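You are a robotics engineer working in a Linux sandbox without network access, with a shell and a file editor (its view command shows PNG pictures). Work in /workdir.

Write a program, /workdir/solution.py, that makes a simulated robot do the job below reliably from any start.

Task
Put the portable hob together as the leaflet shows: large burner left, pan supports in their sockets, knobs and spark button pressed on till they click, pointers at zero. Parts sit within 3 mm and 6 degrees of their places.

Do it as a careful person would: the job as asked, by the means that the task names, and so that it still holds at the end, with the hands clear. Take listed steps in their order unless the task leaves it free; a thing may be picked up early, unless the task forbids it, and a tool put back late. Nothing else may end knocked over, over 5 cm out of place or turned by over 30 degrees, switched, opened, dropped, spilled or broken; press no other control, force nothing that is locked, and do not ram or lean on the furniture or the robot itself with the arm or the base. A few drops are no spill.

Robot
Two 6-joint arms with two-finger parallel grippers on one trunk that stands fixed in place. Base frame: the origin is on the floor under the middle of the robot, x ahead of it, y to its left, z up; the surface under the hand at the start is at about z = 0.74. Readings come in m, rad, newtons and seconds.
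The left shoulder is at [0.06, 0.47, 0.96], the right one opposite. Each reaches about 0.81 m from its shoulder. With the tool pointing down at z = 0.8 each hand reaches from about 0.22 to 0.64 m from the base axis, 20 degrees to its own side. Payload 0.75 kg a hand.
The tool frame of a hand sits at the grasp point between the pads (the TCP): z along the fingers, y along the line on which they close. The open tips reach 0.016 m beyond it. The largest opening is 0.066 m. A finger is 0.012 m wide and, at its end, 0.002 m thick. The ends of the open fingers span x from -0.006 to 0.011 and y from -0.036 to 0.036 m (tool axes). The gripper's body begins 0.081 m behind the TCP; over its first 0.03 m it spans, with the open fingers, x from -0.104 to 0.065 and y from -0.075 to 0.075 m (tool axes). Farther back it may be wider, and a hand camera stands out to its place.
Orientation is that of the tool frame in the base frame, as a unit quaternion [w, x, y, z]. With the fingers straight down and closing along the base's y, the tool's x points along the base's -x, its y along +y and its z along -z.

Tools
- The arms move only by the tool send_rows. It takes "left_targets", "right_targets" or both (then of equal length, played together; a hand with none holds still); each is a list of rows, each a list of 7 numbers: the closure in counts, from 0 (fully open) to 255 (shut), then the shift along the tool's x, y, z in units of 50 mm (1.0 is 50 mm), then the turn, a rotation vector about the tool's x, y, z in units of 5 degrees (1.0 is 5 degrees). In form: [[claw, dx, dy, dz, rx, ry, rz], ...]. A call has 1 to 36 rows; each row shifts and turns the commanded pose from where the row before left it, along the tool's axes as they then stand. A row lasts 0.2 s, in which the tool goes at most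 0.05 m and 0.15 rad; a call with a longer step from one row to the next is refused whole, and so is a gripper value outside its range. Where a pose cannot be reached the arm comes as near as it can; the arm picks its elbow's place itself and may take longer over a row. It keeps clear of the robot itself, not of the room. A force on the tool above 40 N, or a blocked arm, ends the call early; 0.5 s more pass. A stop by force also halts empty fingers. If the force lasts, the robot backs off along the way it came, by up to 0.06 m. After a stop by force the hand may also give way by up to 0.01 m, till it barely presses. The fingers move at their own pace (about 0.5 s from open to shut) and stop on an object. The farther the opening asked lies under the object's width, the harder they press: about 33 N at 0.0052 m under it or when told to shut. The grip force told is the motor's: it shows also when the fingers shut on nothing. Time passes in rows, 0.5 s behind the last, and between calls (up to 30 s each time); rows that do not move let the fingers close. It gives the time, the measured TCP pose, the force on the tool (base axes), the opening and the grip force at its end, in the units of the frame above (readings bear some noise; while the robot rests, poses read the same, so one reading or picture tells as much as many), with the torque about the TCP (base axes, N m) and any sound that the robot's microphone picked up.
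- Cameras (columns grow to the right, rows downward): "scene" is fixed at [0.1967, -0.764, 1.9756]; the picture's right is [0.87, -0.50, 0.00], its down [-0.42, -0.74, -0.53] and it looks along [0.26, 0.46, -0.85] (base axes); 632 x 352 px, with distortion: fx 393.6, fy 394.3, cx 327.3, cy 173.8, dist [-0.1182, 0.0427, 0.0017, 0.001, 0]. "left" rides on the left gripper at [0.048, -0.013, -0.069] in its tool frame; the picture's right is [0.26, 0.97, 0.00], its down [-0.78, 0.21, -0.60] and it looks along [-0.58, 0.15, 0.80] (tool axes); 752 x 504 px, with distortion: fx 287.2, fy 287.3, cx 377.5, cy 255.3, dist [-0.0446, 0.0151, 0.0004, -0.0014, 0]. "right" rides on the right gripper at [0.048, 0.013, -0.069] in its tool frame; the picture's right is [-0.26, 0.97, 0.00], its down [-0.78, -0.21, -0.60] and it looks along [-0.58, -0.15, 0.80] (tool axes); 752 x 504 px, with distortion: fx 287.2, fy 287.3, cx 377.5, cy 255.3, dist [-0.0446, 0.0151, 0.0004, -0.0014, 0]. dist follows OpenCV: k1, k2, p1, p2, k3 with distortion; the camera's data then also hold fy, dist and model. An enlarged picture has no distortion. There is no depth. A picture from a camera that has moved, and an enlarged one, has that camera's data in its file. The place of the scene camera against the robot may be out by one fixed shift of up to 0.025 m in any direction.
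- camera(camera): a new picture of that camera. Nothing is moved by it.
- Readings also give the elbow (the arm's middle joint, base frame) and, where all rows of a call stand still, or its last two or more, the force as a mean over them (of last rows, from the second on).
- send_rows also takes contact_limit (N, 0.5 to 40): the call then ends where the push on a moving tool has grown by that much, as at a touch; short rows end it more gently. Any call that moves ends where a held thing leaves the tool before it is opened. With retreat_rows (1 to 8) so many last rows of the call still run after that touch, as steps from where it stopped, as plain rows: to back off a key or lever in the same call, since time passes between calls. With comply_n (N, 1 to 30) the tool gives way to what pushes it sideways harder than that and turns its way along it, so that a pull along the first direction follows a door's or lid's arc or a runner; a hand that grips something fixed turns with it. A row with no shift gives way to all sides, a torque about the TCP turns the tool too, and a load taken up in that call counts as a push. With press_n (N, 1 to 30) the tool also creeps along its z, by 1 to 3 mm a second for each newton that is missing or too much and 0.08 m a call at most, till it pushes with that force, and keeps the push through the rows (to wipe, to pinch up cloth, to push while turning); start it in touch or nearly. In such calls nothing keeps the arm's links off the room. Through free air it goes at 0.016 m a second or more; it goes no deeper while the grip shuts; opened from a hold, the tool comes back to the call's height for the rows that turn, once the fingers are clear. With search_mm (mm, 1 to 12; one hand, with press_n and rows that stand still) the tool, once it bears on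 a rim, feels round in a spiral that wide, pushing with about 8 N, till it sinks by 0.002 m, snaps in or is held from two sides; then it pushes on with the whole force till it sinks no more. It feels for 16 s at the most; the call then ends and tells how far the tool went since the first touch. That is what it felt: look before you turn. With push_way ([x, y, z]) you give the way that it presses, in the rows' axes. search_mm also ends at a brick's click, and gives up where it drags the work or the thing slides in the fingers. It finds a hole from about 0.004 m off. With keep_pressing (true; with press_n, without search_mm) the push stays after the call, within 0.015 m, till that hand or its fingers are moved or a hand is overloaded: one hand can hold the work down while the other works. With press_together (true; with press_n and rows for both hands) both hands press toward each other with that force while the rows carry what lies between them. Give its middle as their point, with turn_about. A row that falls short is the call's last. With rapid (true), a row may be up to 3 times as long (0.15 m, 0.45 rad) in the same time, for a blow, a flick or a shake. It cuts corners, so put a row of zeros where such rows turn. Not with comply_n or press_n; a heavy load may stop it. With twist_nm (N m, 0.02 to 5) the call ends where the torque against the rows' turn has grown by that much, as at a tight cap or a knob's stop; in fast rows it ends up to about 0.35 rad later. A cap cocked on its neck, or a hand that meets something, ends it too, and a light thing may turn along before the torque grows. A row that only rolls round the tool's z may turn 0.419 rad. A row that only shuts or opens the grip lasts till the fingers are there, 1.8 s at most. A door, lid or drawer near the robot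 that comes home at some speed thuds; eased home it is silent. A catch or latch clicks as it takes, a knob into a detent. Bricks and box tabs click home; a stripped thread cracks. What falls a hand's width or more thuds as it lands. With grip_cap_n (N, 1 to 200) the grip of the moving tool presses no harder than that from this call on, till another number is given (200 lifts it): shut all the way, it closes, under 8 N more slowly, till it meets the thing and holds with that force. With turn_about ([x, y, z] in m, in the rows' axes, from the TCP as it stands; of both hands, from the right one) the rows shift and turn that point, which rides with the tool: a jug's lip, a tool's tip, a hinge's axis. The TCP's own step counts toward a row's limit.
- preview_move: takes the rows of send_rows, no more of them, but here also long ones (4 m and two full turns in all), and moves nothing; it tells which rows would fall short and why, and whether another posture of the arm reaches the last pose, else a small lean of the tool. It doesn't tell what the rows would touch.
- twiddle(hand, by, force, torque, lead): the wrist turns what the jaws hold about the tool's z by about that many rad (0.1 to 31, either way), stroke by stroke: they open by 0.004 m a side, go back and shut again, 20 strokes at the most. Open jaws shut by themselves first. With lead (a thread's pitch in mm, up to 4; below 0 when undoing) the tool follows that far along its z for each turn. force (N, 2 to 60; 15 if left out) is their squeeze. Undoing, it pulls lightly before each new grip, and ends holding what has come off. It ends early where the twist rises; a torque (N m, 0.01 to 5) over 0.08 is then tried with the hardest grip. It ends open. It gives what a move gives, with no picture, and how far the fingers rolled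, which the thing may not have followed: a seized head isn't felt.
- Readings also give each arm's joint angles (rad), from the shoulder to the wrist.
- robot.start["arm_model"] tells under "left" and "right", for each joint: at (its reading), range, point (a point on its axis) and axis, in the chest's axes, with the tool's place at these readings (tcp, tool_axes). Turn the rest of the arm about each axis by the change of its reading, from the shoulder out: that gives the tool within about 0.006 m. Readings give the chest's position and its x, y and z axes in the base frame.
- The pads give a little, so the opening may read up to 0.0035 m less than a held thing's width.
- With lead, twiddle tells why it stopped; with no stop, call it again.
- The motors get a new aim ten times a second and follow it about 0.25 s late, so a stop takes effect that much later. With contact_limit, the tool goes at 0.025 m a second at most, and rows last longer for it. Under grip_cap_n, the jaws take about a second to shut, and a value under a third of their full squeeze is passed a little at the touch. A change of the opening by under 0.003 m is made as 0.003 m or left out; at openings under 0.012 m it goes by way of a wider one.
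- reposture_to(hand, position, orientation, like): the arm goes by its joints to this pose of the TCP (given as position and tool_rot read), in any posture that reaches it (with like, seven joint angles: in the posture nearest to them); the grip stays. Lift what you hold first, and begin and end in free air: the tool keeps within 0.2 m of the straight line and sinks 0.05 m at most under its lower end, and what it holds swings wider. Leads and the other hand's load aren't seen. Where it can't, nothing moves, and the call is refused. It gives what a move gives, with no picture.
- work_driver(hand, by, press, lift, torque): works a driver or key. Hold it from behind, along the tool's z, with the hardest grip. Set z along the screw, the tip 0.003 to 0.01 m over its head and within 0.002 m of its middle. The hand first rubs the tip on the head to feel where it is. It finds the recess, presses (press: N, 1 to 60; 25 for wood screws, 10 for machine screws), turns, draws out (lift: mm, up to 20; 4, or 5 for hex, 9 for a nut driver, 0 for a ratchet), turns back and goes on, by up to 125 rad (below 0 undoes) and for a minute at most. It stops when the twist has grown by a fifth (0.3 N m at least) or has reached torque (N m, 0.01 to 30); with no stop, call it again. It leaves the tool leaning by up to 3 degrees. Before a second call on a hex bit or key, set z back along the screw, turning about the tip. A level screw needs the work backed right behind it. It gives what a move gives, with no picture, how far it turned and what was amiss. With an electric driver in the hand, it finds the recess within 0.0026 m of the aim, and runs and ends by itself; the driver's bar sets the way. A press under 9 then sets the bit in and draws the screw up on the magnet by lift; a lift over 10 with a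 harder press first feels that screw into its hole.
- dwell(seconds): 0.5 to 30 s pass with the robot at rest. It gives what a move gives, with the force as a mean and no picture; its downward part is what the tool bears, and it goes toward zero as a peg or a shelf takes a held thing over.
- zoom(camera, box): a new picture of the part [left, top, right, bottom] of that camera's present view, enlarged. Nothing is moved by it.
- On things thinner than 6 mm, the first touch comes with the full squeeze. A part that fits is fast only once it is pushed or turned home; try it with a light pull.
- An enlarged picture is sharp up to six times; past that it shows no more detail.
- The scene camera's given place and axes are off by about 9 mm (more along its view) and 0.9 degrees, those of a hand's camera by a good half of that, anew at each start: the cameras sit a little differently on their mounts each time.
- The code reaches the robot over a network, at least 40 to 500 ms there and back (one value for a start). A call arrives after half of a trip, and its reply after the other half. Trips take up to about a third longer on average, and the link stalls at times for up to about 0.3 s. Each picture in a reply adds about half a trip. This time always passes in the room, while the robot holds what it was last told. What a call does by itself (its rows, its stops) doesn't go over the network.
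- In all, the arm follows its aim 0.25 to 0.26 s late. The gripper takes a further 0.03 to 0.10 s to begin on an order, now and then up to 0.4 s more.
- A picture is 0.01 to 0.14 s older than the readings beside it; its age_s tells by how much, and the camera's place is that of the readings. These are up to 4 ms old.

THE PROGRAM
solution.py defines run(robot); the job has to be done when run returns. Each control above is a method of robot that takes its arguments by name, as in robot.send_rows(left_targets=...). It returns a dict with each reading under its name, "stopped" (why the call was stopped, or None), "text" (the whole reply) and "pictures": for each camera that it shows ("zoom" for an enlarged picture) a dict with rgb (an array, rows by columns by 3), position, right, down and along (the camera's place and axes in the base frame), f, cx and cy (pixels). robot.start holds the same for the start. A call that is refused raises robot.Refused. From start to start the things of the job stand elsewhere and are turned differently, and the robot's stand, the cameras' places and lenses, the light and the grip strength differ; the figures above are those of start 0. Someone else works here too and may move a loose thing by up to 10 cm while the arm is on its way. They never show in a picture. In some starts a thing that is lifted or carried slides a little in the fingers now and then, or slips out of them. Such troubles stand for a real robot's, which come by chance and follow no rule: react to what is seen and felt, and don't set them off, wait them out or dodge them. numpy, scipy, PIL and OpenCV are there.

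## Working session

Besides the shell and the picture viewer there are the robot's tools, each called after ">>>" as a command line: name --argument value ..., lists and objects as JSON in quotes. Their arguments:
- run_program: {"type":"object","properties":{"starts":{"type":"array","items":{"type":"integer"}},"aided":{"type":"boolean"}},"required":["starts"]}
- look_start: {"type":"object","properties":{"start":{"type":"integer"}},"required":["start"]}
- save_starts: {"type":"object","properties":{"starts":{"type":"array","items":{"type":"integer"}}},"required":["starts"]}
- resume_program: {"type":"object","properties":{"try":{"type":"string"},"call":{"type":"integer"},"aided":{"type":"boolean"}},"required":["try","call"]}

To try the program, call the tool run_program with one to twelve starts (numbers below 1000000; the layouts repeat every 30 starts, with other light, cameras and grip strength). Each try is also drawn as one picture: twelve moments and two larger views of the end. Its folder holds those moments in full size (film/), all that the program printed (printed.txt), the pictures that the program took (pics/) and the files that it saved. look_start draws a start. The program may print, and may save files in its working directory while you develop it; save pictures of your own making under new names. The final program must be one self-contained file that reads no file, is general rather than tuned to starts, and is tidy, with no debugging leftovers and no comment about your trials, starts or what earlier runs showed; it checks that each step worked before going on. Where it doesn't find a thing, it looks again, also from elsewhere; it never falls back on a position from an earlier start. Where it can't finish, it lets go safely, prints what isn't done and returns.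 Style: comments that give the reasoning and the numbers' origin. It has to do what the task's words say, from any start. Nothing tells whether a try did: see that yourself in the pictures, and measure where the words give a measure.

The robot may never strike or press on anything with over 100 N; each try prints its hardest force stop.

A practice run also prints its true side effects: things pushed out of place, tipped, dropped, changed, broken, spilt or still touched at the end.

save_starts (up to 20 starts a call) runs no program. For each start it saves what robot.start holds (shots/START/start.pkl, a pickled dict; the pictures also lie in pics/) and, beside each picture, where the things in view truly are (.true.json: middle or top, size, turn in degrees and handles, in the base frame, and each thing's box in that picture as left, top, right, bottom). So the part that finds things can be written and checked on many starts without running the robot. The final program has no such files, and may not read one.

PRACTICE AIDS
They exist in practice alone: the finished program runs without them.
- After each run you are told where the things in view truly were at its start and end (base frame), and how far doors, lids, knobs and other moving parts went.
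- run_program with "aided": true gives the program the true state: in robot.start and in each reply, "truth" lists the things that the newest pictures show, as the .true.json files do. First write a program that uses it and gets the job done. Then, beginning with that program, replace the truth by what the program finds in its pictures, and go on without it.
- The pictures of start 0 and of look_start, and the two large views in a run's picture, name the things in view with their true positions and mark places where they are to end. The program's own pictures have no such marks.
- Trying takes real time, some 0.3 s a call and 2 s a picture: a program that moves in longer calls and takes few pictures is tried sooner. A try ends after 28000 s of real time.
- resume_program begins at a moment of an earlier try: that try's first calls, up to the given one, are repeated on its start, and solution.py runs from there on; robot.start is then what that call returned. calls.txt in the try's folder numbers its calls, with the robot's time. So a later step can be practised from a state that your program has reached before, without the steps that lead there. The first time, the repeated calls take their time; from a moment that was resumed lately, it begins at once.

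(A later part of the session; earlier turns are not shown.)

View /workdir/v/m115.png

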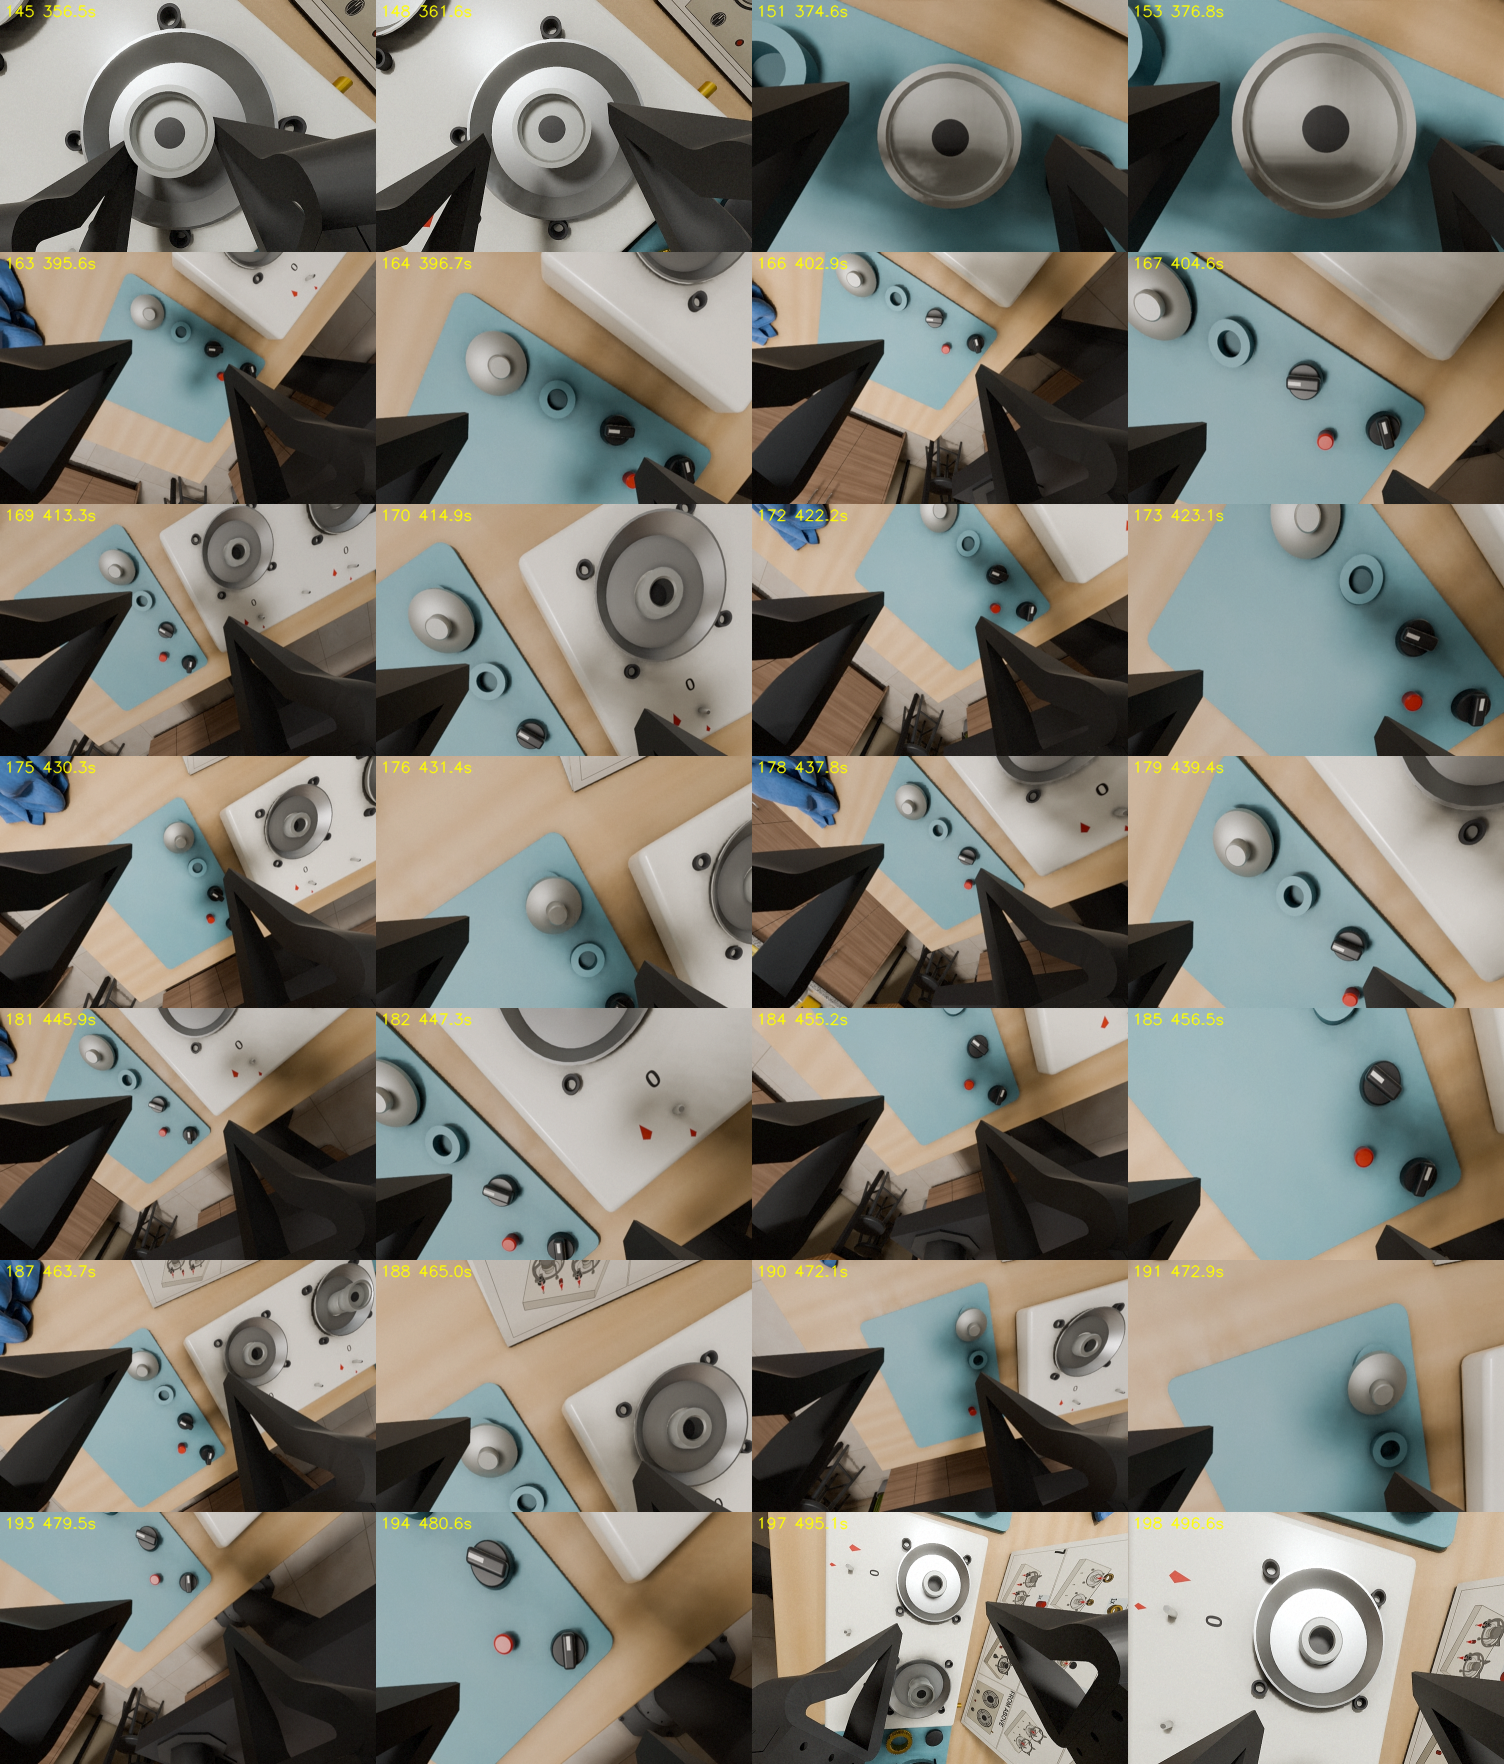

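View /workdir/v/m123.png

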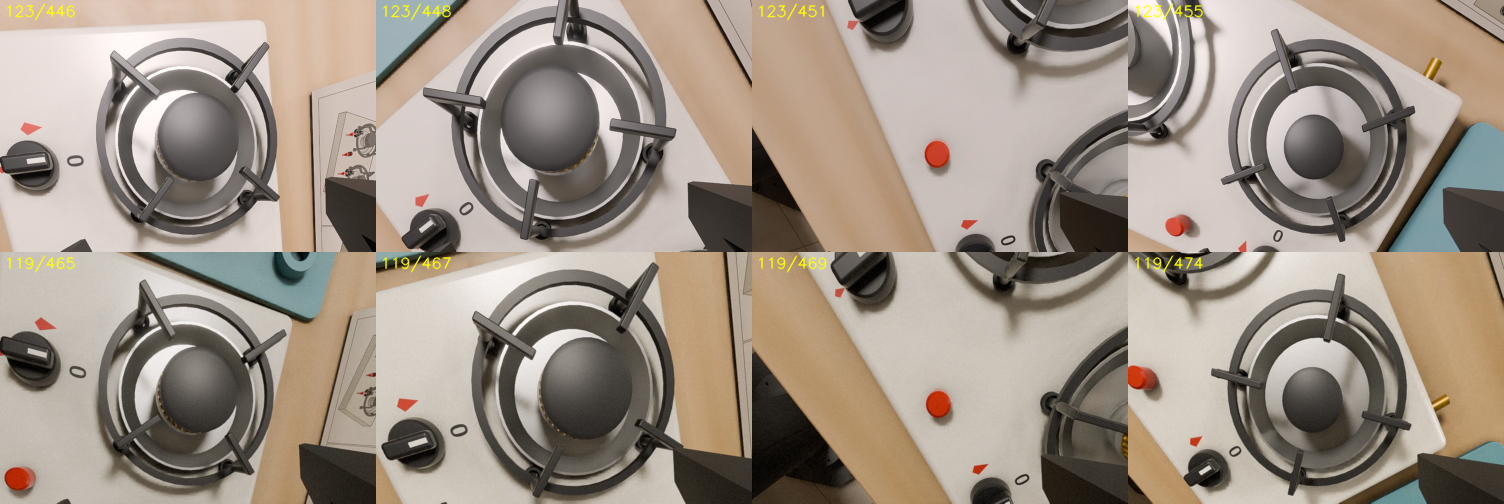

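```bash
cd /workdir && wc -l src/*.py && cat src/c_parts.py
```

```text
  106 src/a_geom.py
  262 src/b_view.py
  115 src/c_hob.py
  426 src/c_parts.py
   42 src/d_hand.py
  282 src/e_arm.py
  156 src/f_room.py
  446 src/g_job.py
 1835 total


# ---------------------------------------------------------------- the parts
# A part's frame lies in the middle of its underside, with z up.

def brightness(colours):
    return float(np.median(colours.max(axis=1))) if len(colours) else np.nan


def tint(colours):
    """The median colour over its strongest channel."""
    colour = np.median(colours, axis=0) + 4 if len(colours) else np.full(3, np.nan)
    return colour / colour.max()


def bar_outline(middle, tangent, width, height, eye):
    """Both silhouette edges of a dark level bar of rectangular section."""
    side = np.cross(tangent, UP)
    right = np.cross(tangent, eye - middle)
    corner = side * np.sign(np.sum(right * side, axis=1))[:, None] * width / 2 + UP * np.sign(right[:, 2:]) * height / 2
    return np.vstack([np.c_[middle + s * corner, tangent, np.full(len(middle), s)] for s in (1, -1)])


class Kind:
    """A sort of part. The defaults are those of a round one that is pinched across its diameter.

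    Each sort adds outline(eye), its edges as seen from there, and plausible(view, pose), a test of its colours.
    """

    symmetry = 0          # 0: round; n: the same after 1/n of a turn
    sharpest = 3.0        # pixels per mm beyond which detail only disturbs the outline
    on_top = True         # whether it still lies open when all is done
    clicks = False        # whether it is pressed home
    entry = 5.0           # how far above its seat it meets what guides it
    sway = 0.2            # how far it may turn in the fingers, as far as a picture can tell
    flattest = 0.5        # its outline holds for lines of sight whose cosine with its axis is above this

    def __init__(self, radius, height, grip_height):
        self.radius, self.height, self.grip_height = radius, height, grip_height
        self.key = radius, height                 # the circle (radius, z) by which it is first spotted
        self.width = 2 * radius                   # between the fingers when it is held
        self.opening = min(self.width + 14, FULL_OPENING)
        self.columns = np.array([[0, 0, radius, height]])        # it as an obstacle: x, y, radius, height

    def hides(self, eye, X):
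        return hidden_by(prism(self.radius + 1, 0, self.height + 0.5), eye, X)

    def fills(self, opening):
        """Whether shut fingers at that opening hold it; their pads give by up to 3.5 mm."""
        return max(self.width - 4, 0.6) < opening < self.width + 2

    def grips(self):
        """Grip poses and their costs: a leaning hand reaches farther, and with its camera on top it sees best."""
        lean, roll = grid(np.arange(10, 49, 3) * DEG, [0, np.pi]).T
        poses = shift(0, 0, self.grip_height) @ leaning(0, lean, roll)
        return poses, np.where(roll > 0, np.abs(lean - 0.4), 1 + 8 * lean)

    def rests(self):
        """The poses in which it can be put down on a flat top."""
        return turn(2, np.arange(0, 360 if self.symmetry else 1, 20) * DEG)

    def way_out(self, grip):
        """The line on which the open fingers come and go, as a step that rises by 1 mm."""
        way = UP - grip[2, 1] * grip[:3, 1]      # as steep as can be without closing in on the part
        return way / way[2]

    def hull(self):
        return np.vstack([ring_points(self.radius, self.height / 2, 12), ring_points(self.radius / 2, 0, 6)])


class Liner(Kind):
    """A dish of bright sheet, with a hole that goes over the burner's boss."""

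    entry, on_top = 16.0, False

    def __init__(self):
        super().__init__(57.5, 14.0, 7.5)
        self.key, self.width, self.opening = (56.6, 14.0), 2.0, 10.0
        floor, wall = [0, 0, 47, 2], np.insert(ring_points(52, 14, 36), 2, 6.0, axis=1)
        self.columns = np.vstack([floor, wall])

    def outline(self, eye):
        floor, skirt, bore = circle(44.7, 2, 0, 64), circle(57.5, 12.3, 0, 80), circle(19.6, 0, 0, 40)
        rise = (eye[2] - 2) / np.maximum(np.sum(np.cross(floor[:, 3:6], UP) * (eye - floor[:, :3]), axis=1), 1e-3)
        edges = [circle(57.5, 14, 0, 80), floor[rise > 1.2], circle(19.6, 2, 0, 40)]
        if norm(eye) < 200:        # from near by the sheet's thickness shows, and one edge could pass for the next
            edges += [circle(55.7, 14, 0, 80), skirt[facing(skirt, eye)], bore[~facing(bore, eye)]]
        return np.vstack(edges)

    def hides(self, eye, X):
        on_floor = eye + (X - eye) * np.minimum((eye[2] - 2) / (eye[2] - X[:, 2:]), 1)
        return super().hides(eye, X) & (norm(on_floor[:, :2]) > 19) & (X[:, 2] < norm(X[:, :2]).clip(47) - 43)

    def plausible(self, view, T):
        return tint(view.colours(apply(T, ring_points(33, 2, 24)))).min() > 0.7

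    def grips(self):
        """Too wide for the hand, it is taken by its wall, which slopes at 47 degrees, 8 mm down from the rim."""
        return shift(-51.1, 0, self.grip_height) @ leaning(0, 43.3 * DEG, np.array([1, -1]) * np.pi / 2), np.zeros(2)

    def way_out(self, grip):
        return grip[:3, 2] / grip[2, 2]          # along the wall

    def hull(self):
        return np.vstack([ring_points(57.5, 12, 24), ring_points(45, 0, 24), ring_points(25, 0, 8)])


class Head(Kind):
    """A stem, a cone and a hollow face. If it falls, it is apt to lie on its side."""

    entry, on_top, flattest = 16.0, False, -0.5

    def __init__(self, radius):
        super().__init__(radius, 33.0, 20.0)

    def shows_face(self, eye):
        return unit(eye - self.height * UP)[2] > 0.55

    def outline(self, eye):
        rim = np.vstack([circle(self.radius, 33, 0, 64), circle(self.radius - 3, 33, 0, 48)])
        if self.shows_face(eye):
            return np.vstack([rim, circle(7.9, 26.4, 1, 32)])
        body = turned([(17, 15.2), (self.radius, 24), (self.radius, 33)], eye)
        stem = turned([(9.8, 0.5), (9.8, 15)], eye)
        edges = [body[~hidden_by(prism(9.8, 0, 15), eye, body[:, :3])],
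                 stem[~hidden_by(prism(self.radius - 3, 15.2, 33), eye, stem[:, :3])]]
        return np.vstack(edges + [rim[::2]] if eye[2] > 60 else edges)

    def plausible(self, view, T):
        """Grey, unless it lies and mirrors the table, and with a dark hole in its face."""
        floor, hole = (view.colours(apply(T, ring_points(r, 27, 12))) for r in (12, 3))
        grey = tint(floor).min() > (0.7 if tilt_of(T) < 0.3 else 0.45)
        return grey and (brightness(hole) < 0.75 * brightness(floor) or not self.shows_face(apply(inv(T), view.eye)))

    def grips(self):
        """Also from the side, with the pads square on its rim, which is 24 to 33 mm up."""
        poses, costs = super().grips()
        lean, roll = grid(np.arange(50, 111, 6) * DEG, [0, np.pi]).T
        sideways = shift(0, 0, 28) @ leaning(0, lean, roll) @ shift(0, 0, 5)
        return np.vstack([poses, sideways]), np.r_[costs, 2 + lean + 3 * (roll == 0)]

    def rests(self):
        """On the edges of its stem and its rim, with its face toward the robot, from where it can be stood up."""
        tilt = np.arctan2(23, self.radius - 9.8)
        return turn(2, np.arange(135, 226, 30) * DEG) @ shift(-15, 0, 9.8 * np.sin(tilt)) @ turn(1, tilt)


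class Ring(Kind):
    """A toothed brass ring."""

    on_top = False
    sharpest = 1.3        # blurs away the teeth, which are 1.7 mm deep
    sway = 0.004          # the teeth and the bore's wall mimic a tilt

    def __init__(self, radius, bore):
        super().__init__(radius, 16.0, 9.0)
        self.bore, self.key = bore, (radius - 0.8, 16.0)

    def outline(self, eye):
        foot = circle(self.bore + 1, 0, 0, 48)
        through_bore = norm(foot[:, :2] + (eye[:2] - foot[:, :2]) * 16 / eye[2]) < self.bore - 0.5
        return np.vstack([drum(self.radius - 0.7, 5, 15.5, eye, 0, 72), circle(self.bore + 0.7, 15.5, 0, 48),
                          foot[through_bore]])

    def plausible(self, view, T):
        red, green, blue = tint(view.colours(apply(T, ring_points((self.radius + self.bore) / 2, 16, 24))))
        return red > 0.95 and green > 0.5 and blue < 0.85 * green


class Cap(Kind):
    """A dark disc on a spigot."""

    sway = 0.004          # a disc's silhouette hardly shows a tilt

    def __init__(self, radius):
        super().__init__(radius, 13.0, 7.5)
        self.key = radius, 9.5

    def outline(self, eye):
        return drum(self.radius, 5.3, 10.8, eye, 0, 96)

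    def plausible(self, view, T):
        """Dark, grey and smooth: other round things have edges inside."""
        X = apply(T, np.vstack([ring_points(self.radius * k, 12, 16) for k in (0.15, 0.3, 0.45, 0.6, 0.75)]))
        top, round_it = view.colours(X), view.colours(apply(T, ring_points(self.radius + 10, 0, 24)))
        if not (tint(top).min() > 0.7 and brightness(top) < 0.85 * brightness(round_it)):
            return False
        return np.mean(norm(view.sample(view.project(X[view.sees(X)]), view.slope(1)))) < 0.43


class Support(Kind):
    """Four legs on a circle of 68 mm, a hoop round them, and a prong inward from the top of each."""

    symmetry, entry = 4, 6.5

    def __init__(self):
        super().__init__(71.0, 61.0, 52.0)
        self.key, self.width, self.opening = (68.0, 22.5), 4.7, 18.0
        prongs = np.vstack([ring_points(r, 61, 4) for r in np.linspace(39, 68, 5)])
        self.columns = np.insert(np.vstack([prongs, ring_points(68, 26, 48)]), 2, 4.0, axis=1)

    def hides(self, eye, X):
        under, over = (norm((X + (eye - X) * (z - X[:, 2:]) / (eye[2] - X[:, 2:]))[:, :2]) for z in (19, 26))
        hoop = (np.minimum(under, over) < 72) & (np.maximum(under, over) > 64) & (X[:, 2] < 19)
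        prong, leg = box([35, -3.3, 53], [72, 3.3, 62]), box([64, -3.8, 0], [72, 3.8, 53])
        quarters = turn(2, np.arange(4) * np.pi / 2)
        bars = [hidden_by(bar, apply(T, eye), apply(T, X)) for T in quarters for bar in (prong, leg)]
        return np.any([hoop] + bars, axis=0)

    def outline(self, eye):
        hoop = circle(67.9, 22.5, 0, 72)
        hoop = hoop[np.abs(hoop[:, :2]).min(axis=1) > 8]
        bars = [bar_outline(hoop[:, :3], hoop[:, 3:6], 6, 6, eye)]
        for out in ring_points(1, 0, 4):
            prong = line(36 * out + 57.5 * UP, 65 * out + 57.5 * UP, 0, 8, 0.1)
            bars.append(bar_outline(prong[:, :3], prong[:, 3:6], 4.7, 7, eye))
            leg = np.vstack([line(68 * out + a * UP, 68 * out + b * UP, 0, 5, 0.1) for a, b in ((1, 18), (28, 53))])
            right = 2.9 * unit(np.cross(UP, eye - 68 * out))
            if eye[2] < 5 * norm((eye - 68 * out)[:2]):
                bars += [leg + [*(s * right), 0, 0, 0, s] for s in (1, -1)]
        return np.vstack(bars)

    def plausible(self, view, T):
        hoop, inside = (brightness(view.colours(apply(T, ring_points(r, 22.5, 36)))) for r in (68, 57))
        return hoop < 0.85 * inside

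    def grips(self):
        """By a prong, near its inner end, where the weight has the least lever."""
        lean, roll = grid(np.arange(0, 31, 5) * DEG, [0, np.pi]).T
        return shift(-44, 0, self.grip_height) @ leaning(0, lean, roll), 2 * np.abs(lean - 0.45) + 0.5 * (roll == 0)

    def hull(self):
        return np.vstack([ring_points(68, 0, 4), ring_points(70, 19.5, 24), ring_points(36, 54, 4)])


class Knob(Kind):
    """A round foot with a bar on top; the white pointer lies along x."""

    symmetry, clicks, entry, sway = 1, True, 12.0, 0.03

    def __init__(self):
        super().__init__(18.0, 27.4, 17.5)
        self.key, self.width, self.opening = (17.0, 6.5), 11.0, 25.0

    def outline(self, eye):
        foot, shoulder = circle(17.9, 0, 1, 72), circle(16.2, 12.7, 1, 72)
        foot = np.where(facing(foot, eye, 0.13)[:, None], foot, shoulder)
        bar = box([-17, -6.5, 13], [17, 6.5, 28])
        pointer = polygon([(2, -1.63), (13.7, -1.63), (13.7, 1.63), (2, 1.63)], 27.4, -1, 6)
        return np.vstack([foot[~hidden_by(bar, eye, foot[:, :3])], pointer])

    def plausible(self, view, T):
        foot, round_it = (brightness(view.colours(apply(T, ring_points(r, z, 16)))) for r, z in ((11, 14.7), (28, 0)))
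        pointer = view.colours(apply(T, ring_points(9, 27.4, 36)))
        return foot < 0.55 * round_it and pointer.max(initial=0) > 2.5 * foot

    def grips(self):
        """By the bar, which squares it to the hand, with the fingertips just over the foot."""
        lean, roll = grid(np.arange(-30, 31, 5) * DEG, [0, np.pi]).T
        return shift(0, 0, self.grip_height + 5 * np.abs(np.sin(lean))) @ leaning(0, lean, roll), 2 * np.abs(lean)


class Button(Kind):
    """A red stud."""

    clicks, entry, sway = True, 12.0, 0.004

    def __init__(self):
        super().__init__(9.0, 18.0, 9.0)
        self.key = 9.0, 10.0

    def outline(self, eye):
        return np.vstack([drum(9, 0, 16.2, eye, 0, 48), circle(7.05, 18.2, 0, 24)])

    def plausible(self, view, T):
        """Red, where glare does not whiten it."""
        colours = view.colours(apply(T, np.vstack([ring_points(r, 12, 12) for r in (2, 4, 6, 8)]))) + 4
        return np.sum(colours[:, 1:].max(axis=1) < 0.55 * colours[:, 0]) > 14

    def grips(self):
        lean, roll = grid(np.arange(0, 41, 5) * DEG, [0, np.pi]).T
        return shift(0, 0, self.grip_height) @ leaning(0, lean, roll), lean + 0.5 * (roll == 0)


# ---------------------------------------------------------------- parts in pictures
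# Laid on the right place, 0.7 or more of an outline is on edges; laid on a wrong one, about 0.3.
# The limits on a fit's support lie between these, the higher the less is known beforehand.

def locate(view, kind, start, aside, depth=3.0, tilt=0.008):
    """Fit a part that stands about upright; aside, depth and tilt say how well its pose is known."""
    view = view.reduced(kind.sharpest / view.scale(start[:3, 3]))
    return Fit(view, kind.outline, start, [tilt, tilt, 0.05 if kind.symmetry else 1e-4, aside, aside, depth])


def locate_held(view, kind, start, grip, carried):
    """Fit a part in the fingers, where it may have settled a little if it was carried since the last picture.

    Glare and the hob's edges can fake a larger turn or slide, so that counts only if it fits clearly better.
    """
    view = view.reduced(kind.sharpest / view.scale(start[:3, 3]))

    def fit(turns, shifts, search=True):
        return Fit(view, kind.outline, start, [*np.minimum(turns, kind.sway), *shifts], grip, search)

    best = fit([0.02, 0.01, 0.03], [1, 0.7, 1]) if carried else fit([0.002] * 3, [0.3] * 3, search=False)
    swung = fit([0.05, 0.1, 0.04], [1.5, 1, 1.5])
    best = swung if swung.support > max(best.support + 0.08, 0.6) else best
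    if best.support < (0.55 if carried else 0.3):
        slid = fit([0.07, 0.2, 0.04], [4, 1, 4])
        best = slid if slid.support > max(best.support + 0.2, 0.65) else best
    return best


def headings(view, kind, T):
    """The pose turned so that a knob's pointer or a support's prongs lie on those in the picture."""
    if not kind.symmetry:
        return T
    mark = np.array([[6, 0, 27.4], [9, 0, 27.4], [12, 0, 27.4]] if kind.symmetry == 1 else
                    np.vstack([ring_points(r, 60, 4) for r in range(40, 68, 4)]), float)
    poses = T @ turn(2, np.arange(0, 2 * np.pi / kind.symmetry, 1.5 * DEG))
    light = view.sample(view.project(apply(poses, mark))).max(axis=-1).mean(axis=-1)
    light = ndimage.gaussian_filter1d(light, 2, mode='wrap')
    return poses[np.argmax(light) if kind.symmetry == 1 else np.argmin(light)]


def circles(view, kind, level):
    """The places at a level round which edges run like a part's key circle; the clearest first."""
    radius, height = kind.key
    cell, half = 1.5, 280                # the picture is laid flat on the circle's level, 840 mm square
    steps = cell * np.arange(-half, half)
    plane = grid(view.eye[0] + steps, view.eye[1] + steps, [level + height])
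    pixels = view.project(plane).reshape(2 * half, 2 * half, 2)
    inside = np.all((pixels > 0) & (pixels < view.rgb.shape[1::-1]), axis=-1)
    gy, gx = np.moveaxis(slope_of(view.sample(pixels), 1.5) * inside[..., None], -1, 0)
    doubled = (gx + 1j * gy) ** 2 / (np.hypot(gx, gy) + 1e-6)     # doubling the angle drops the edge's sign
    count = int(radius / cell) + 4
    reach = np.arange(-count, count + 1) * cell
    offset = reach[:, None] + 1j * reach
    bands = (radius - 3.5, radius + 3.5) if kind.symmetry == 4 else (radius,)
    kernel = sum(np.exp(-((np.abs(offset) - band) / cell) ** 2) for band in bands)
    kernel = kernel / kernel.sum() * np.exp(2j * np.angle(offset))
    score = sum(cv2.filter2D(np.float32(part(doubled)), -1, np.float32(part(kernel))) for part in (np.real, np.imag))
    peaks = np.flatnonzero((score > 0.22) & (score == ndimage.maximum_filter(score, int(radius / cell) | 1)))
    middles = plane[peaks[np.argsort(-score.ravel()[peaks])]]
    return middles[unit(view.eye - middles)[:, 2] > 0.68] - height * UP        # flatter views deceive


def confirm(view, kind, start, aside, depth=3.0, tilt=0.008):
    """The fit of a part near that pose, if the colours are right and a good part of its outline shows; else None."""
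    if not kind.plausible(view, start):
        return None
    fit = locate(view, kind, headings(view, kind, start), aside, depth, tilt)
    fit = locate(view, kind, headings(view, kind, fit.pose), 1.5, depth, tilt) if kind.symmetry else fit
    whole = len(kind.outline(apply(inv(fit.pose), view.eye)))
    return fit if fit.support > 0.55 and fit.count > 0.45 * whole and kind.plausible(view, fit.pose) else None


def clearest_first(fits):
    return sorted(filter(None, fits), key=lambda fit: -fit.support)


def spot(view, kind, level):
    """The poses of all parts of a kind that stand upright at that level, the clearest first."""
    fits = clearest_first(confirm(view, kind, shift(place), 2.5) for place in circles(view, kind, level)[:12])
    # The level is surer than a distance told from the size: slide each along the line of sight onto it.
    height = kind.key[1]
    return [shift(view.on_level(view.project(apply(fit.pose, height * UP[None])), level + height)[0] - height * UP)
            @ turn(2, yaw_of(fit.pose)) for fit in fits if fit.support > 0.65 and abs(fit.pose[2, 3] - level) < 10]


def likenesses(view, kind, near, within):
    """Rough poses, the likeliest first, of a part whose middle is about within so many mm of a place.

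    Its outline at every lean and distance is slid over a small picture of that place, in which the
    edges are sorted by their direction (12 of them) beforehand.
    """
    cell = max(min(kind.radius, 40) / 22, 1 / kind.sharpest)
    reach, rim = int(within / cell), int(1.4 * np.hypot(kind.radius, kind.height / 2) / cell)
    patch = view.toward(near, cell, reach + rim)
    slope = patch.slope(1) @ [1, 1j]
    slope = 2 * slope / (1 + np.abs(slope))          # grey on white makes faint edges
    slope = slope * np.exp(-1j * np.pi / 12 * np.arange(12))[:, None, None]
    votes = sliding_window_view(np.float32(np.abs(slope.real) - np.abs(slope.imag)), (2 * reach + 1,) * 2, axis=(1, 2))
    steps = rim + np.arange(2 * reach + 1)
    ray, rays = patch.camera[:3, 2], unit(patch.rays(grid(steps, steps)[:, ::-1]))
    distances = norm(near - view.eye) + np.arange(-45, 46, 15)
    in_view = [view.sees(view.eye + distance * rays) for distance in distances]
    leans = grid(np.arange(-8, 9), np.arange(-8, 9), [0], [0], [0], [0]) * 12 * DEG
    leans, poses, scores = pose_of(leans[norm(leans) < 1.6]), [], []
    for T in shift(near) @ leans[leans[:, :3, 2] @ -ray > kind.flattest] @ shift(-kind.height / 2 * UP):
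        outline = moved(T, kind.outline(apply(inv(T), view.eye)))
        _, evenly_spaced = np.unique(patch.project(outline[:, :3]) // 3 @ [1, 1j], return_index=True)
        for distance, seen in zip(distances, in_view):
            there = shift(view.eye + distance * ray - near)
            pixels, normals = patch.normals(moved(there, outline[evenly_spaced]))
            columns, rows = np.clip(np.round(pixels).astype(int) - reach, 0, 2 * rim).T
            ways = np.round(np.angle(normals @ [1, 1j]) * 12 / np.pi).astype(int) % 12
            score = sum(votes[k] for k in zip(ways, rows, columns)).ravel() * seen / len(ways)
            swing = pose_of(np.r_[np.cross(ray, rays[np.argmax(score)]), view.eye]) @ shift(-view.eye)
            poses.append(swing @ there @ T)
            scores.append(score.max())
    return np.array(poses)[np.argsort(scores)[::-1]]


def spot_aslant(view, kind, near, within):
    """Poses that a part near a place may have, however it leans; the clearest first."""
    starts, fits = likenesses(view, kind, near, within), []
    while len(starts) and len(fits) < 6:        # several, for a circle looks the same when it leans the other way
        fits.append(confirm(view, kind, starts[0], 3, 4, 0.07))
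        aside = norm(np.cross(starts[:, :3, 3] - starts[0, :3, 3], unit(near - view.eye)))
        starts = starts[(tilt_of(inv(starts[0]) @ starts) > 20 * DEG) | (aside > 15)]
    return [fit.pose for fit in clearest_first(fits)]


def agreed(views, kind, guesses):
    """Of several guesses at a part's pose, the one that pictures from different sides bear out best; or None."""
    def trial(pose):
        apt = [view for view in views if unit(view.eye - pose[:3, 3]) @ pose[:3, 2] > kind.flattest]
        fits = [locate(view, kind, pose, 2, 2, 0.03) for view in apt]
        fits = [fit for fit in fits if fit.support > 0.55 and fit.count > 30 and kind.plausible(fit.view, fit.pose)]
        if len(fits) < 3:
            return 0.0, None
        mean = pose @ pose_of(np.mean([vector_of(inv(pose) @ fit.pose) for fit in fits], axis=0))
        return sum(fit.support for fit in fits), settled(mean)

    return max(map(trial, guesses), key=lambda result: result[0])[1]
```

```bash
cd /workdir && cat src/g_job.py
```

```text
# ---------------------------------------------------------------- the job

def offset(seat, pose, kind):
    """How far a pose is from a seat: sideways and upward in mm, and turned in rad."""
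    miss = (pose - seat)[:3, 3]
    return norm(miss[:2]), miss[2], wrap(yaw_of(inv(seat) @ pose), 2 * np.pi / kind.symmetry) if kind.symmetry else 0.0


class Job:
    def __init__(self, robot):
        self.room = Room()
        self.arms = [Arm(robot, 'right'), Arm(robot, 'left')]
        self.out = list(self.arms)          # the arms that are not parked
        self.arm = self.arms[0]             # the one that moved last
        self.load = None                    # the part that it holds
        self.picked_at = None               # its joint angles where it took that part
        self.hob_here = None                # the hob as seen since it last travelled

    # -- getting about

    def travel(self, arm, goal):
        """Move an arm, after parking the other: they share the room over the hob."""
        for other in [other for other in self.out if other is not arm]:
            self.park(other)
        self.out, self.arm, self.hob_here = [arm], arm, None
        arm.follow(self.room.path(arm, goal, self.load), pace=42, gain=0.5)

    def park(self, arm):
        home = shift(330, 0.9 * arm.shoulder[1], TABLE + 290) @ leaning(0, 0.1)
        arm.follow(self.room.path(arm, arm.solve(home)[0]), pace=42)
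        self.out.remove(arm)

    def nearest(self, place):
        return min(self.arms, key=lambda arm: norm(place - arm.shoulder))

    def go_over(self, arm, place, views=(), axis=UP):
        """Have the camera look down on a place, about along an axis but unlike those views. Returns whether it can."""
        q, rays = self.room.vantages(arm, place, [250])
        if len(q):
            way = norm(q - arm.q)
            likeness = sum(np.exp(-(norm(rays - unit(place - view.eye)) / 0.5) ** 2) for view in views)
            arm.claw = 0.0
            self.travel(arm, q[np.argmax(-5 * rays @ axis - 2 * likeness - 0.3 * way - 9 * (way < 0.5))])
        return len(q) > 0

    # -- seeing

    def calibrate(self, arm):
        """Find the hob, and learn from it how far the arm and its camera are from what they read."""
        room, known = self.room, self.room.hob is not None
        for place in ([room.hob[:3, 3]] if known else []) + list(grid([500, 400], [-60, 100, -220], [HOB_TOP])):
            fit = self.go_over(arm, place) and find_hob(arm.look())
            if fit:
                break
        else:
            raise Setback('the hob is not to be seen')
        room.hob = room.hob if known else on_table(fit.pose)
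        tried = [arm.q]
        for _ in range(16):
            if fit:
                arm.note_hob(fit)
                room.hob = arm.calibrate(room.hob, 0.01 if known else 50)
            if len(arm.sightings) >= 6 and arm.knows_fingertips:
                return
            # Each next view is from the posture least like those before, which tells the errors apart.
            q, _ = room.vantages(arm, apply(room.hob, np.array([-50, 0, 0])), [180, 260], 45)
            novelty = np.min([norm((q - seen) * [3, 3, 3, 1, 2, 1]) for seen in tried], axis=0)
            self.travel(arm, q[np.argmax(novelty - 0.35 * norm(q - arm.q))])
            tried.append(arm.q)
            fit = find_hob(arm.look())
            if fit and not arm.knows_fingertips:
                arm.find_fingertips()
        raise Setback('the %s arm could not be calibrated' % arm.side)

    def see_hob(self, view, place):
        """The hob as this picture shows it round a place on it, which cancels the error left in this posture.

        The wider the search, the more of the hob's outline it takes to be believed.
        """
        room = self.room
        view = view.behind(room.blinds())
        for start, sigma, support, count in ((self.hob_here, [0.003, 0.003, 0.003, 0.8, 0.8, 0.8], 0.6, 15),
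                                             (room.hob, [0.006, 0.006, 0.006, 3, 3, 1.5], 0.6, 15),
                                             (room.hob, [0.006, 0.006, 0.05, 20, 20, 1.5], 0.7, 60)):
            fit = start is not None and Fit(view, hob_outline, start, sigma, start @ place)
            if fit and fit.support > support and fit.count > count:
                self.hob_here = fit.pose
                if fit.count > 60 and norm(((fit.pose - room.hob) @ place)[:2, 3]) > 3.5:      # more than the arm errs
                    room.move_hob(on_table(fit.pose))
                break
        self.hob_here = room.hob if self.hob_here is None else self.hob_here
        return self.hob_here

    def see_held(self, goal):
        """Measure the held part and the hob in one picture. Returns where the goal is, and whether the part showed."""
        arm, part, hob = self.arm, self.load, self.room.hob
        if not part.kind.fills(arm.opening):
            raise Setback('it has slipped out of the fingers')
        part.pose = arm.grip @ arm.held
        view = arm.look(np.vstack([apply(part.pose, part.kind.hull()), apply(hob @ goal, ring_points(80, 0, 12))]))
        fit = locate_held(view.behind([(hob, hob_hides)]), part.kind, part.pose, arm.grip, self.hob_here is None)
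        made_out = fit.support > 0.3 and fit.count > 15
        if made_out:
            part.pose, arm.held = fit.pose, inv(arm.grip) @ fit.pose
        return self.see_hob(view, goal) @ goal, made_out

    def is_seated(self, part):
        """Whether a part that stands free is in its seat, well within the task's 3 mm and 6 degrees.

        Glare or hidden edges can spoil one picture, so it takes three, from different sides, to say no.
        """
        room, kind, views = self.room, part.kind, []
        if offset(room.hob @ part.seat, part.pose, kind)[0] > 15 or tilt_of(part.pose) > 0.2:
            return False
        for again in (False, True, True):
            if again:
                self.go_over(self.arm, part.pose[:3, 3], views[1:])
            view = self.arm.look(apply(part.pose, ring_points(85, 0, 12)))
            seat = self.see_hob(view, part.seat) @ part.seat
            views.append(room.before(view, part))
            start = seat @ turn(2, yaw_of(inv(seat) @ part.pose))
            snug, free = locate(views[-1], kind, start, 1.2, 0.3, 0.003), locate(views[-1], kind, start, 4, 3, 0.03)
            aside, _, askew = offset(seat, snug.pose, kind)
            fits = snug.support > max(0.55, free.support - 0.25) and snug.count > 20
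            if fits and aside < 2.7 and abs(askew) < 5 * DEG and (part.clicked or not kind.clicks):
                part.pose = room.hob @ part.seat @ inv(seat) @ snug.pose
                return True
        part.pose = snug.pose
        if not fits and not self.survey(part, snug.pose):
            raise Setback('it is not where it was put')
        return False

    def take_stock(self, view):
        """Give each part that is missing a place, if the picture shows one of its kind that is not accounted for.

        Caps are plain discs, which many things resemble. They come last, when the others block the sight.
        """
        room = self.room
        for kind in sorted(dict.fromkeys(part.kind for part in room.parts), key=lambda kind: isinstance(kind, Cap)):
            missing = [part for part in room.parts if part.kind is kind and part.pose is None]
            levels = {BOARD - 2, HOB_TOP} | {HOB_TOP + part.seat[2, 3] for part in missing if part.seat[2, 3] > 10}
            for level in sorted(levels) if missing else ():
                for pose in spot(room.before(view), kind, level):
                    place = apply(inv(room.hob), pose[:3, 3])
                    rivals = [other for other in room.others(None) if other.kind is kind or not other.fitted]
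                    taken = any(norm((other.pose - pose)[:2, 3]) < 20 for other in rivals)
                    if missing and not taken and over_hob(place) == (level > BOARD) and place[0] < LEAFLET_X + 40:
                        missing.pop(0).pose = pose

    def search(self, wanted, near=None):
        """Look over the table till those parts are found upright: first near a place, or else beside the hob."""
        room, eyes = self.room, []
        cells = grid(np.arange(-220, 141, 30), np.arange(-540, 541, 30), [0.0])
        beside = ~over_hob(cells)
        cells = apply(room.hob, cells + np.outer(beside, (BOARD - HOB_TOP) * UP))
        apart = norm(cells[:, None] - cells)
        if near is None:
            at_hand = (apart[~beside].min(axis=0) < 290) & (np.abs(cells[:, 1] - room.hob[1, 3]) > 200)
            hope = np.where(beside & at_hand, 1, 0.05)
        else:
            hope = 0.01 + np.exp(-(norm((cells - near)[:, :2]) / 110) ** 2)
        for _ in range(24):
            if all(part.pose is not None for part in wanted):
                break
            at_work = np.array([self.nearest(cell) in self.out for cell in cells])
            best = np.argmax((apart < 100) @ hope * (1 + 2 * at_work))
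            arm = self.nearest(cells[best])
            q, _ = room.vantages(arm, cells[best], [260, 320])
            hope[apart[best] < 50] *= 0.5
            if len(q):
                cameras = arm.camera_at(q)
                seen = in_sight(cameras, cells)
                stale = sum(norm(cameras[:, :3, 3] - eye) < 80 for eye in eyes)     # it would show the same again
                choice = np.argmax(seen @ hope * (1 - 0.04 * norm(q - arm.q)) / (1 + stale))
                hope[seen[choice]] *= 0.15
                eyes.append(cameras[choice, :3, 3])
                arm.claw = 0.0
                self.travel(arm, q[choice])
                self.take_stock(arm.look())

    def survey(self, part, guess):
        """Look from three to five sides at where a part seems to lie and how it leans. Returns whether it is there."""
        kind, views, guesses = part.kind, [], [guess]
        middle = apply(guess, kind.height / 2 * UP)
        part.pose = guess                   # the hand keeps clear of it
        while len(views) < 5 and self.go_over(self.nearest(middle), middle, views, guesses[0][:3, 2]):
            views.append(self.room.before(self.arm.look(middle + ring_points(kind.radius + 45, 0, 12)), part))
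            guesses = spot_aslant(views[-1], kind, middle, 30)[:3] + guesses
            if len(views) >= 3:
                pose = agreed(views, kind, guesses)
                if pose is not None:
                    part.pose = pose
                    return True
                if len(guesses) == 1:
                    break
        part.lose()
        return False

    def look_about(self, part, place, views):
        """Add a close view of a place to those views. Returns whether that has led to a part that was lost."""
        room, kind, arm = self.room, part.kind, self.nearest(place)
        if not self.go_over(arm, place, views):
            return False
        self.take_stock(arm.look())
        if part.pose is not None:
            return self.survey(part, part.pose)
        views.append(room.before(arm.look(place + ring_points(kind.radius + 90, 0, 12)), part))
        # The other part of its sort, seen nearer or farther, would pass for it.
        twins = [other.pose for other in room.others(part) if type(other.kind) is type(kind)]
        for guess in spot_aslant(views[-1], kind, place, 60):
            sights = unit(apply(np.array([guess] + twins), kind.height / 2 * UP[None])[:, 0] - views[-1].eye)
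            if np.all(norm(sights[1:] - sights[0]) > 0.05):
                return self.survey(part, guess)
        return False

    def find(self, part):
        """Look for a part that is lost. Returns whether it is found.

        If it has fallen, it may lean on anything. So the places round where it was last get a close
        look, the nearer ones more than once, before the whole table is searched.
        """
        near = part.lost_at
        if near is not None:
            steps = 80 * grid(np.arange(-2, 3), np.arange(-2, 3), [0])
            hope, views = np.exp(-norm(steps) / 50), [[] for _ in steps]
            for _ in range(30):
                best = np.argmax(hope)
                hope[best] *= 0.15
                if self.look_about(part, np.r_[near[:2], HOB_TOP] + steps[best], views[best]):
                    return True
        for _ in range(2):
            self.search([part], near)
            if part.pose is not None and self.survey(part, part.pose):
                return True
        return False

    def look_round(self, part):
        """Find the loose neighbours of a part anew: someone may have moved one into the way."""
        place = part.pose[:3, 3]
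        near = [other for other in self.room.others(part) if not other.fitted and norm(other.pose[:3, 3] - place) < 250]
        for other in near:
            other.lose()
        self.search(near, place)

    # -- handling

    def route(self, part):
        """The next move for a part: the arm, the goal in the hob's frame, and the grip there and at the part.

        If no arm can take it straight to its seat, it is first put down where one can.
        """
        room = self.room

        def best(source, goal):
            plans = [(*room.plan(arm, part, source, room.hob @ goal), arm, goal) for arm in self.arms]
            return min(plans, key=lambda way: way[0])

        ways = [best(part.pose, part.seat)]
        if ways[0][0] > 7:          # an easy move costs about 3
            for stop in room.stops(part):
                cost, *way = best(part.pose, stop)
                if np.isfinite(cost):
                    ways.append((cost + best(room.hob @ stop, part.seat)[0], *way))
        cost, *way = min(ways, key=lambda way: way[0])
        if not np.isfinite(cost):
            part.lose()             # it may have been seen amiss
            raise Setback('no arm can take it to its seat')
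        return way

    def pick(self, arm, part, hold):
        """Come down on a part in steps, measuring it on the way, and lift it out of what it stands in."""
        kind, planned = part.kind, part.pose[:3, 3]
        tilt = 0.008 if tilt_of(part.pose) < 0.1 else min(kind.sway, 0.03)

        def grip(gap):
            """The grip pose, drawn back till the fingertips are that far over the part."""
            T = settled(part.pose) @ hold
            return T if gap is None else shift(kind.way_out(T) * (gap + kind.height - kind.grip_height)) @ T

        arm.claw = claw_for(kind.opening)
        for gap, aside, depth in ((28, 8, 3), (10, 2, 2)):
            self.travel(arm, arm.reach(grip(gap)))
            view = arm.look(apply(part.pose, ring_points(kind.radius + 2 * aside + 12, kind.height / 2, 12)))
            fit = locate(self.room.before(view, part), kind, settled(part.pose), aside, depth, tilt)
            if fit.support < 0.42 or fit.count < 15:
                part.lose()
                raise Setback('it is not where it was expected')
            part.pose = fit.pose
            if norm(part.pose[:3, 3] - planned) > 12:
                raise Setback('it has moved')
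        for gap, within in ((6, [4, 1.8, 7]), (None, [2.5, 1.8, 2.2])):
            if not arm.close_in(grip(gap), kind.way_out(grip(gap)), within):
                arm.follow([arm.reach(grip(40))], pace=12, gain=0)
                self.look_round(part)
                raise Setback('the fingers do not get to it')
        held = inv(arm.grip) @ part.pose
        arm.held = shift(0, -apply(held, hold[:3, 3])[1], 0) @ held          # the fingers centre it as they close
        self.load, self.picked_at, arm.sounds = part, arm.q, ''
        arm.set_opening(0)
        if not kind.fills(arm.opening):
            raise Setback('the fingers did not close on it')
        self.lift(kind.entry + 12)

    def lift(self, height):
        self.arm.follow([self.arm.aim(self.arm.grip[:3, 3] + height * UP)], pace=7, gain=0.3)

    def place(self, goal):
        """Lower the held part into its goal and see that it is in.

        It comes down in steps, so that the shoulder's friction always pulls the same way. The first
        step into the guide is 8 mm, which bears on a rim with 10 N if the part has missed. Bearing
        down makes the soft arm creep outward, so it aims 0.7 mm short, from where a chamfer leads in.
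        """
        arm, part, kind = self.arm, self.load, self.load.kind
        home = -kind.entry - 2

        def over(gap):
            short = 0.7 * unit((arm.shoulder - seat[:3, 3]) * [1, 1, 0])
            return arm.reach(shift(short + (kind.entry + gap) * UP) @ seat @ inv(arm.held), arm.held[:3, 3])

        seat = self.room.hob @ goal
        for _ in range(6):
            self.travel(arm, over(26))
            for gap in (15, 7, None):
                seat, made_out = self.see_held(goal)
                if gap:
                    arm.follow([over(gap)])
            if not made_out:
                raise Setback('it has shifted too far in the fingers')
            depth = max(home, -8)
            arm.follow([over(2), over(depth)], pace=4, gain=0)
            for patience in (2, 1, 0):
                seat, made_out = self.see_held(goal)
                aside, above, _ = offset(seat, part.pose, kind)
                down = made_out and above < (2.5 if depth > home else max(2.5, kind.entry / 2))
                if 'snap' in arm.sounds or down and aside < (1.8 if patience else 2.5):
                    return
                if not (patience and made_out and aside < 3 and (down or above < kind.entry - 2.5)):
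                    break
                depth = home
                arm.follow([over(home)], pace=4, gain=np.array([0.6, 0.6, 0]))
            self.lift(kind.entry + 16 - above)
        raise Setback('it does not go in')

    def press(self):
        """Bear down harder and harder till the part snaps onto its spindle; push fits take up to 30 N."""
        arm, start = self.arm, self.arm.q
        for force in (9, 16, 24, 31):
            if 'snap' in arm.sounds or arm.push(start, force):
                break
        arm.follow([arm.q], gain=0)

    def release(self):
        """Open the fingers and draw them back clear of the part."""
        arm, kind = self.arm, self.load.kind
        self.load.clicked = 'snap' in arm.sounds
        self.load = arm.held = None
        arm.set_opening(kind.opening)
        rise = kind.height - kind.grip_height + 24
        arm.follow([arm.aim(arm.grip[:3, 3] + kind.way_out(arm.grip) * rise)], pace=8, gain=0.3)

    def move(self, part):
        """One leg of a part's way to its seat."""
        start, end, arm, goal = self.route(part)
        self.pick(arm, part, start)
        self.place(goal @ end @ inv(start))
        if part.kind.clicks and goal is part.seat:
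            self.press()
        self.release()

    def recover(self):
        """Free the hand after a setback. What it holds goes back to where it came from, unless it has clicked on."""
        arm, part = self.arm, self.load
        if part is None:
            return
        clicked = 'snap' in arm.sounds
        if part.kind.fills(arm.opening) and not clicked:
            self.lift(part.kind.entry + 12)
            self.travel(arm, arm.raised(self.picked_at, part.kind.entry + 12))
            arm.follow([self.picked_at], pace=5)
        part.pose = arm.grip @ arm.held
        if not clicked:
            part.lose()
        self.release()

    # -- the whole

    def install(self, part):
        """Bring a part into its seat, starting afresh after each setback."""
        part.fitted = False
        for _ in range(14):
            try:
                self.recover()
                if part.pose is None and not self.find(part):
                    break
                part.fitted = self.is_seated(part)
                if part.fitted:
                    return
                self.move(part)
            except Setback as setback:
                print('%s: %s' % (part.name, setback))
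        raise Setback('the %s could not be fitted' % part.name)

    def prepare(self):
        for arm in self.arms:
            arm.restart()
        for arm in self.arms:
            self.calibrate(arm)
        self.search(self.room.parts)

    def review(self):
        """Later steps may have knocked what was fitted before: see to all that lies open on top once more."""
        for side in (LEFT, RIGHT):
            on_top = [part for part in self.room.parts if part.kind.on_top and (part.seat[1, 3] >= 0) == (side > 0)]
            for part in on_top:
                place = part.pose[:3, 3]
                self.go_over(self.nearest(place), place)
                self.install(part)

    def finish(self):
        """Let go, and take the hands clear."""
        self.recover()
        for arm in list(self.out):
            arm.claw = 0.0
            self.park(arm)


def run(robot):
    job = Job(robot)
    try:
        job.prepare()
        for part in job.room.parts:
            job.install(part)
        job.review()
    except (Setback, robot.Refused) as trouble:
        print('Giving up: %s' % trouble)
    for _ in range(3):
        try:
            job.finish()
            break
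        except (Setback, robot.Refused) as trouble:
            print('Taking the hands clear: %s' % trouble)
    missing = [part.name for part in job.room.parts if not part.fitted]
    print('Not fitted: ' + ', '.join(missing) if missing else 'The hob is put together.')
```

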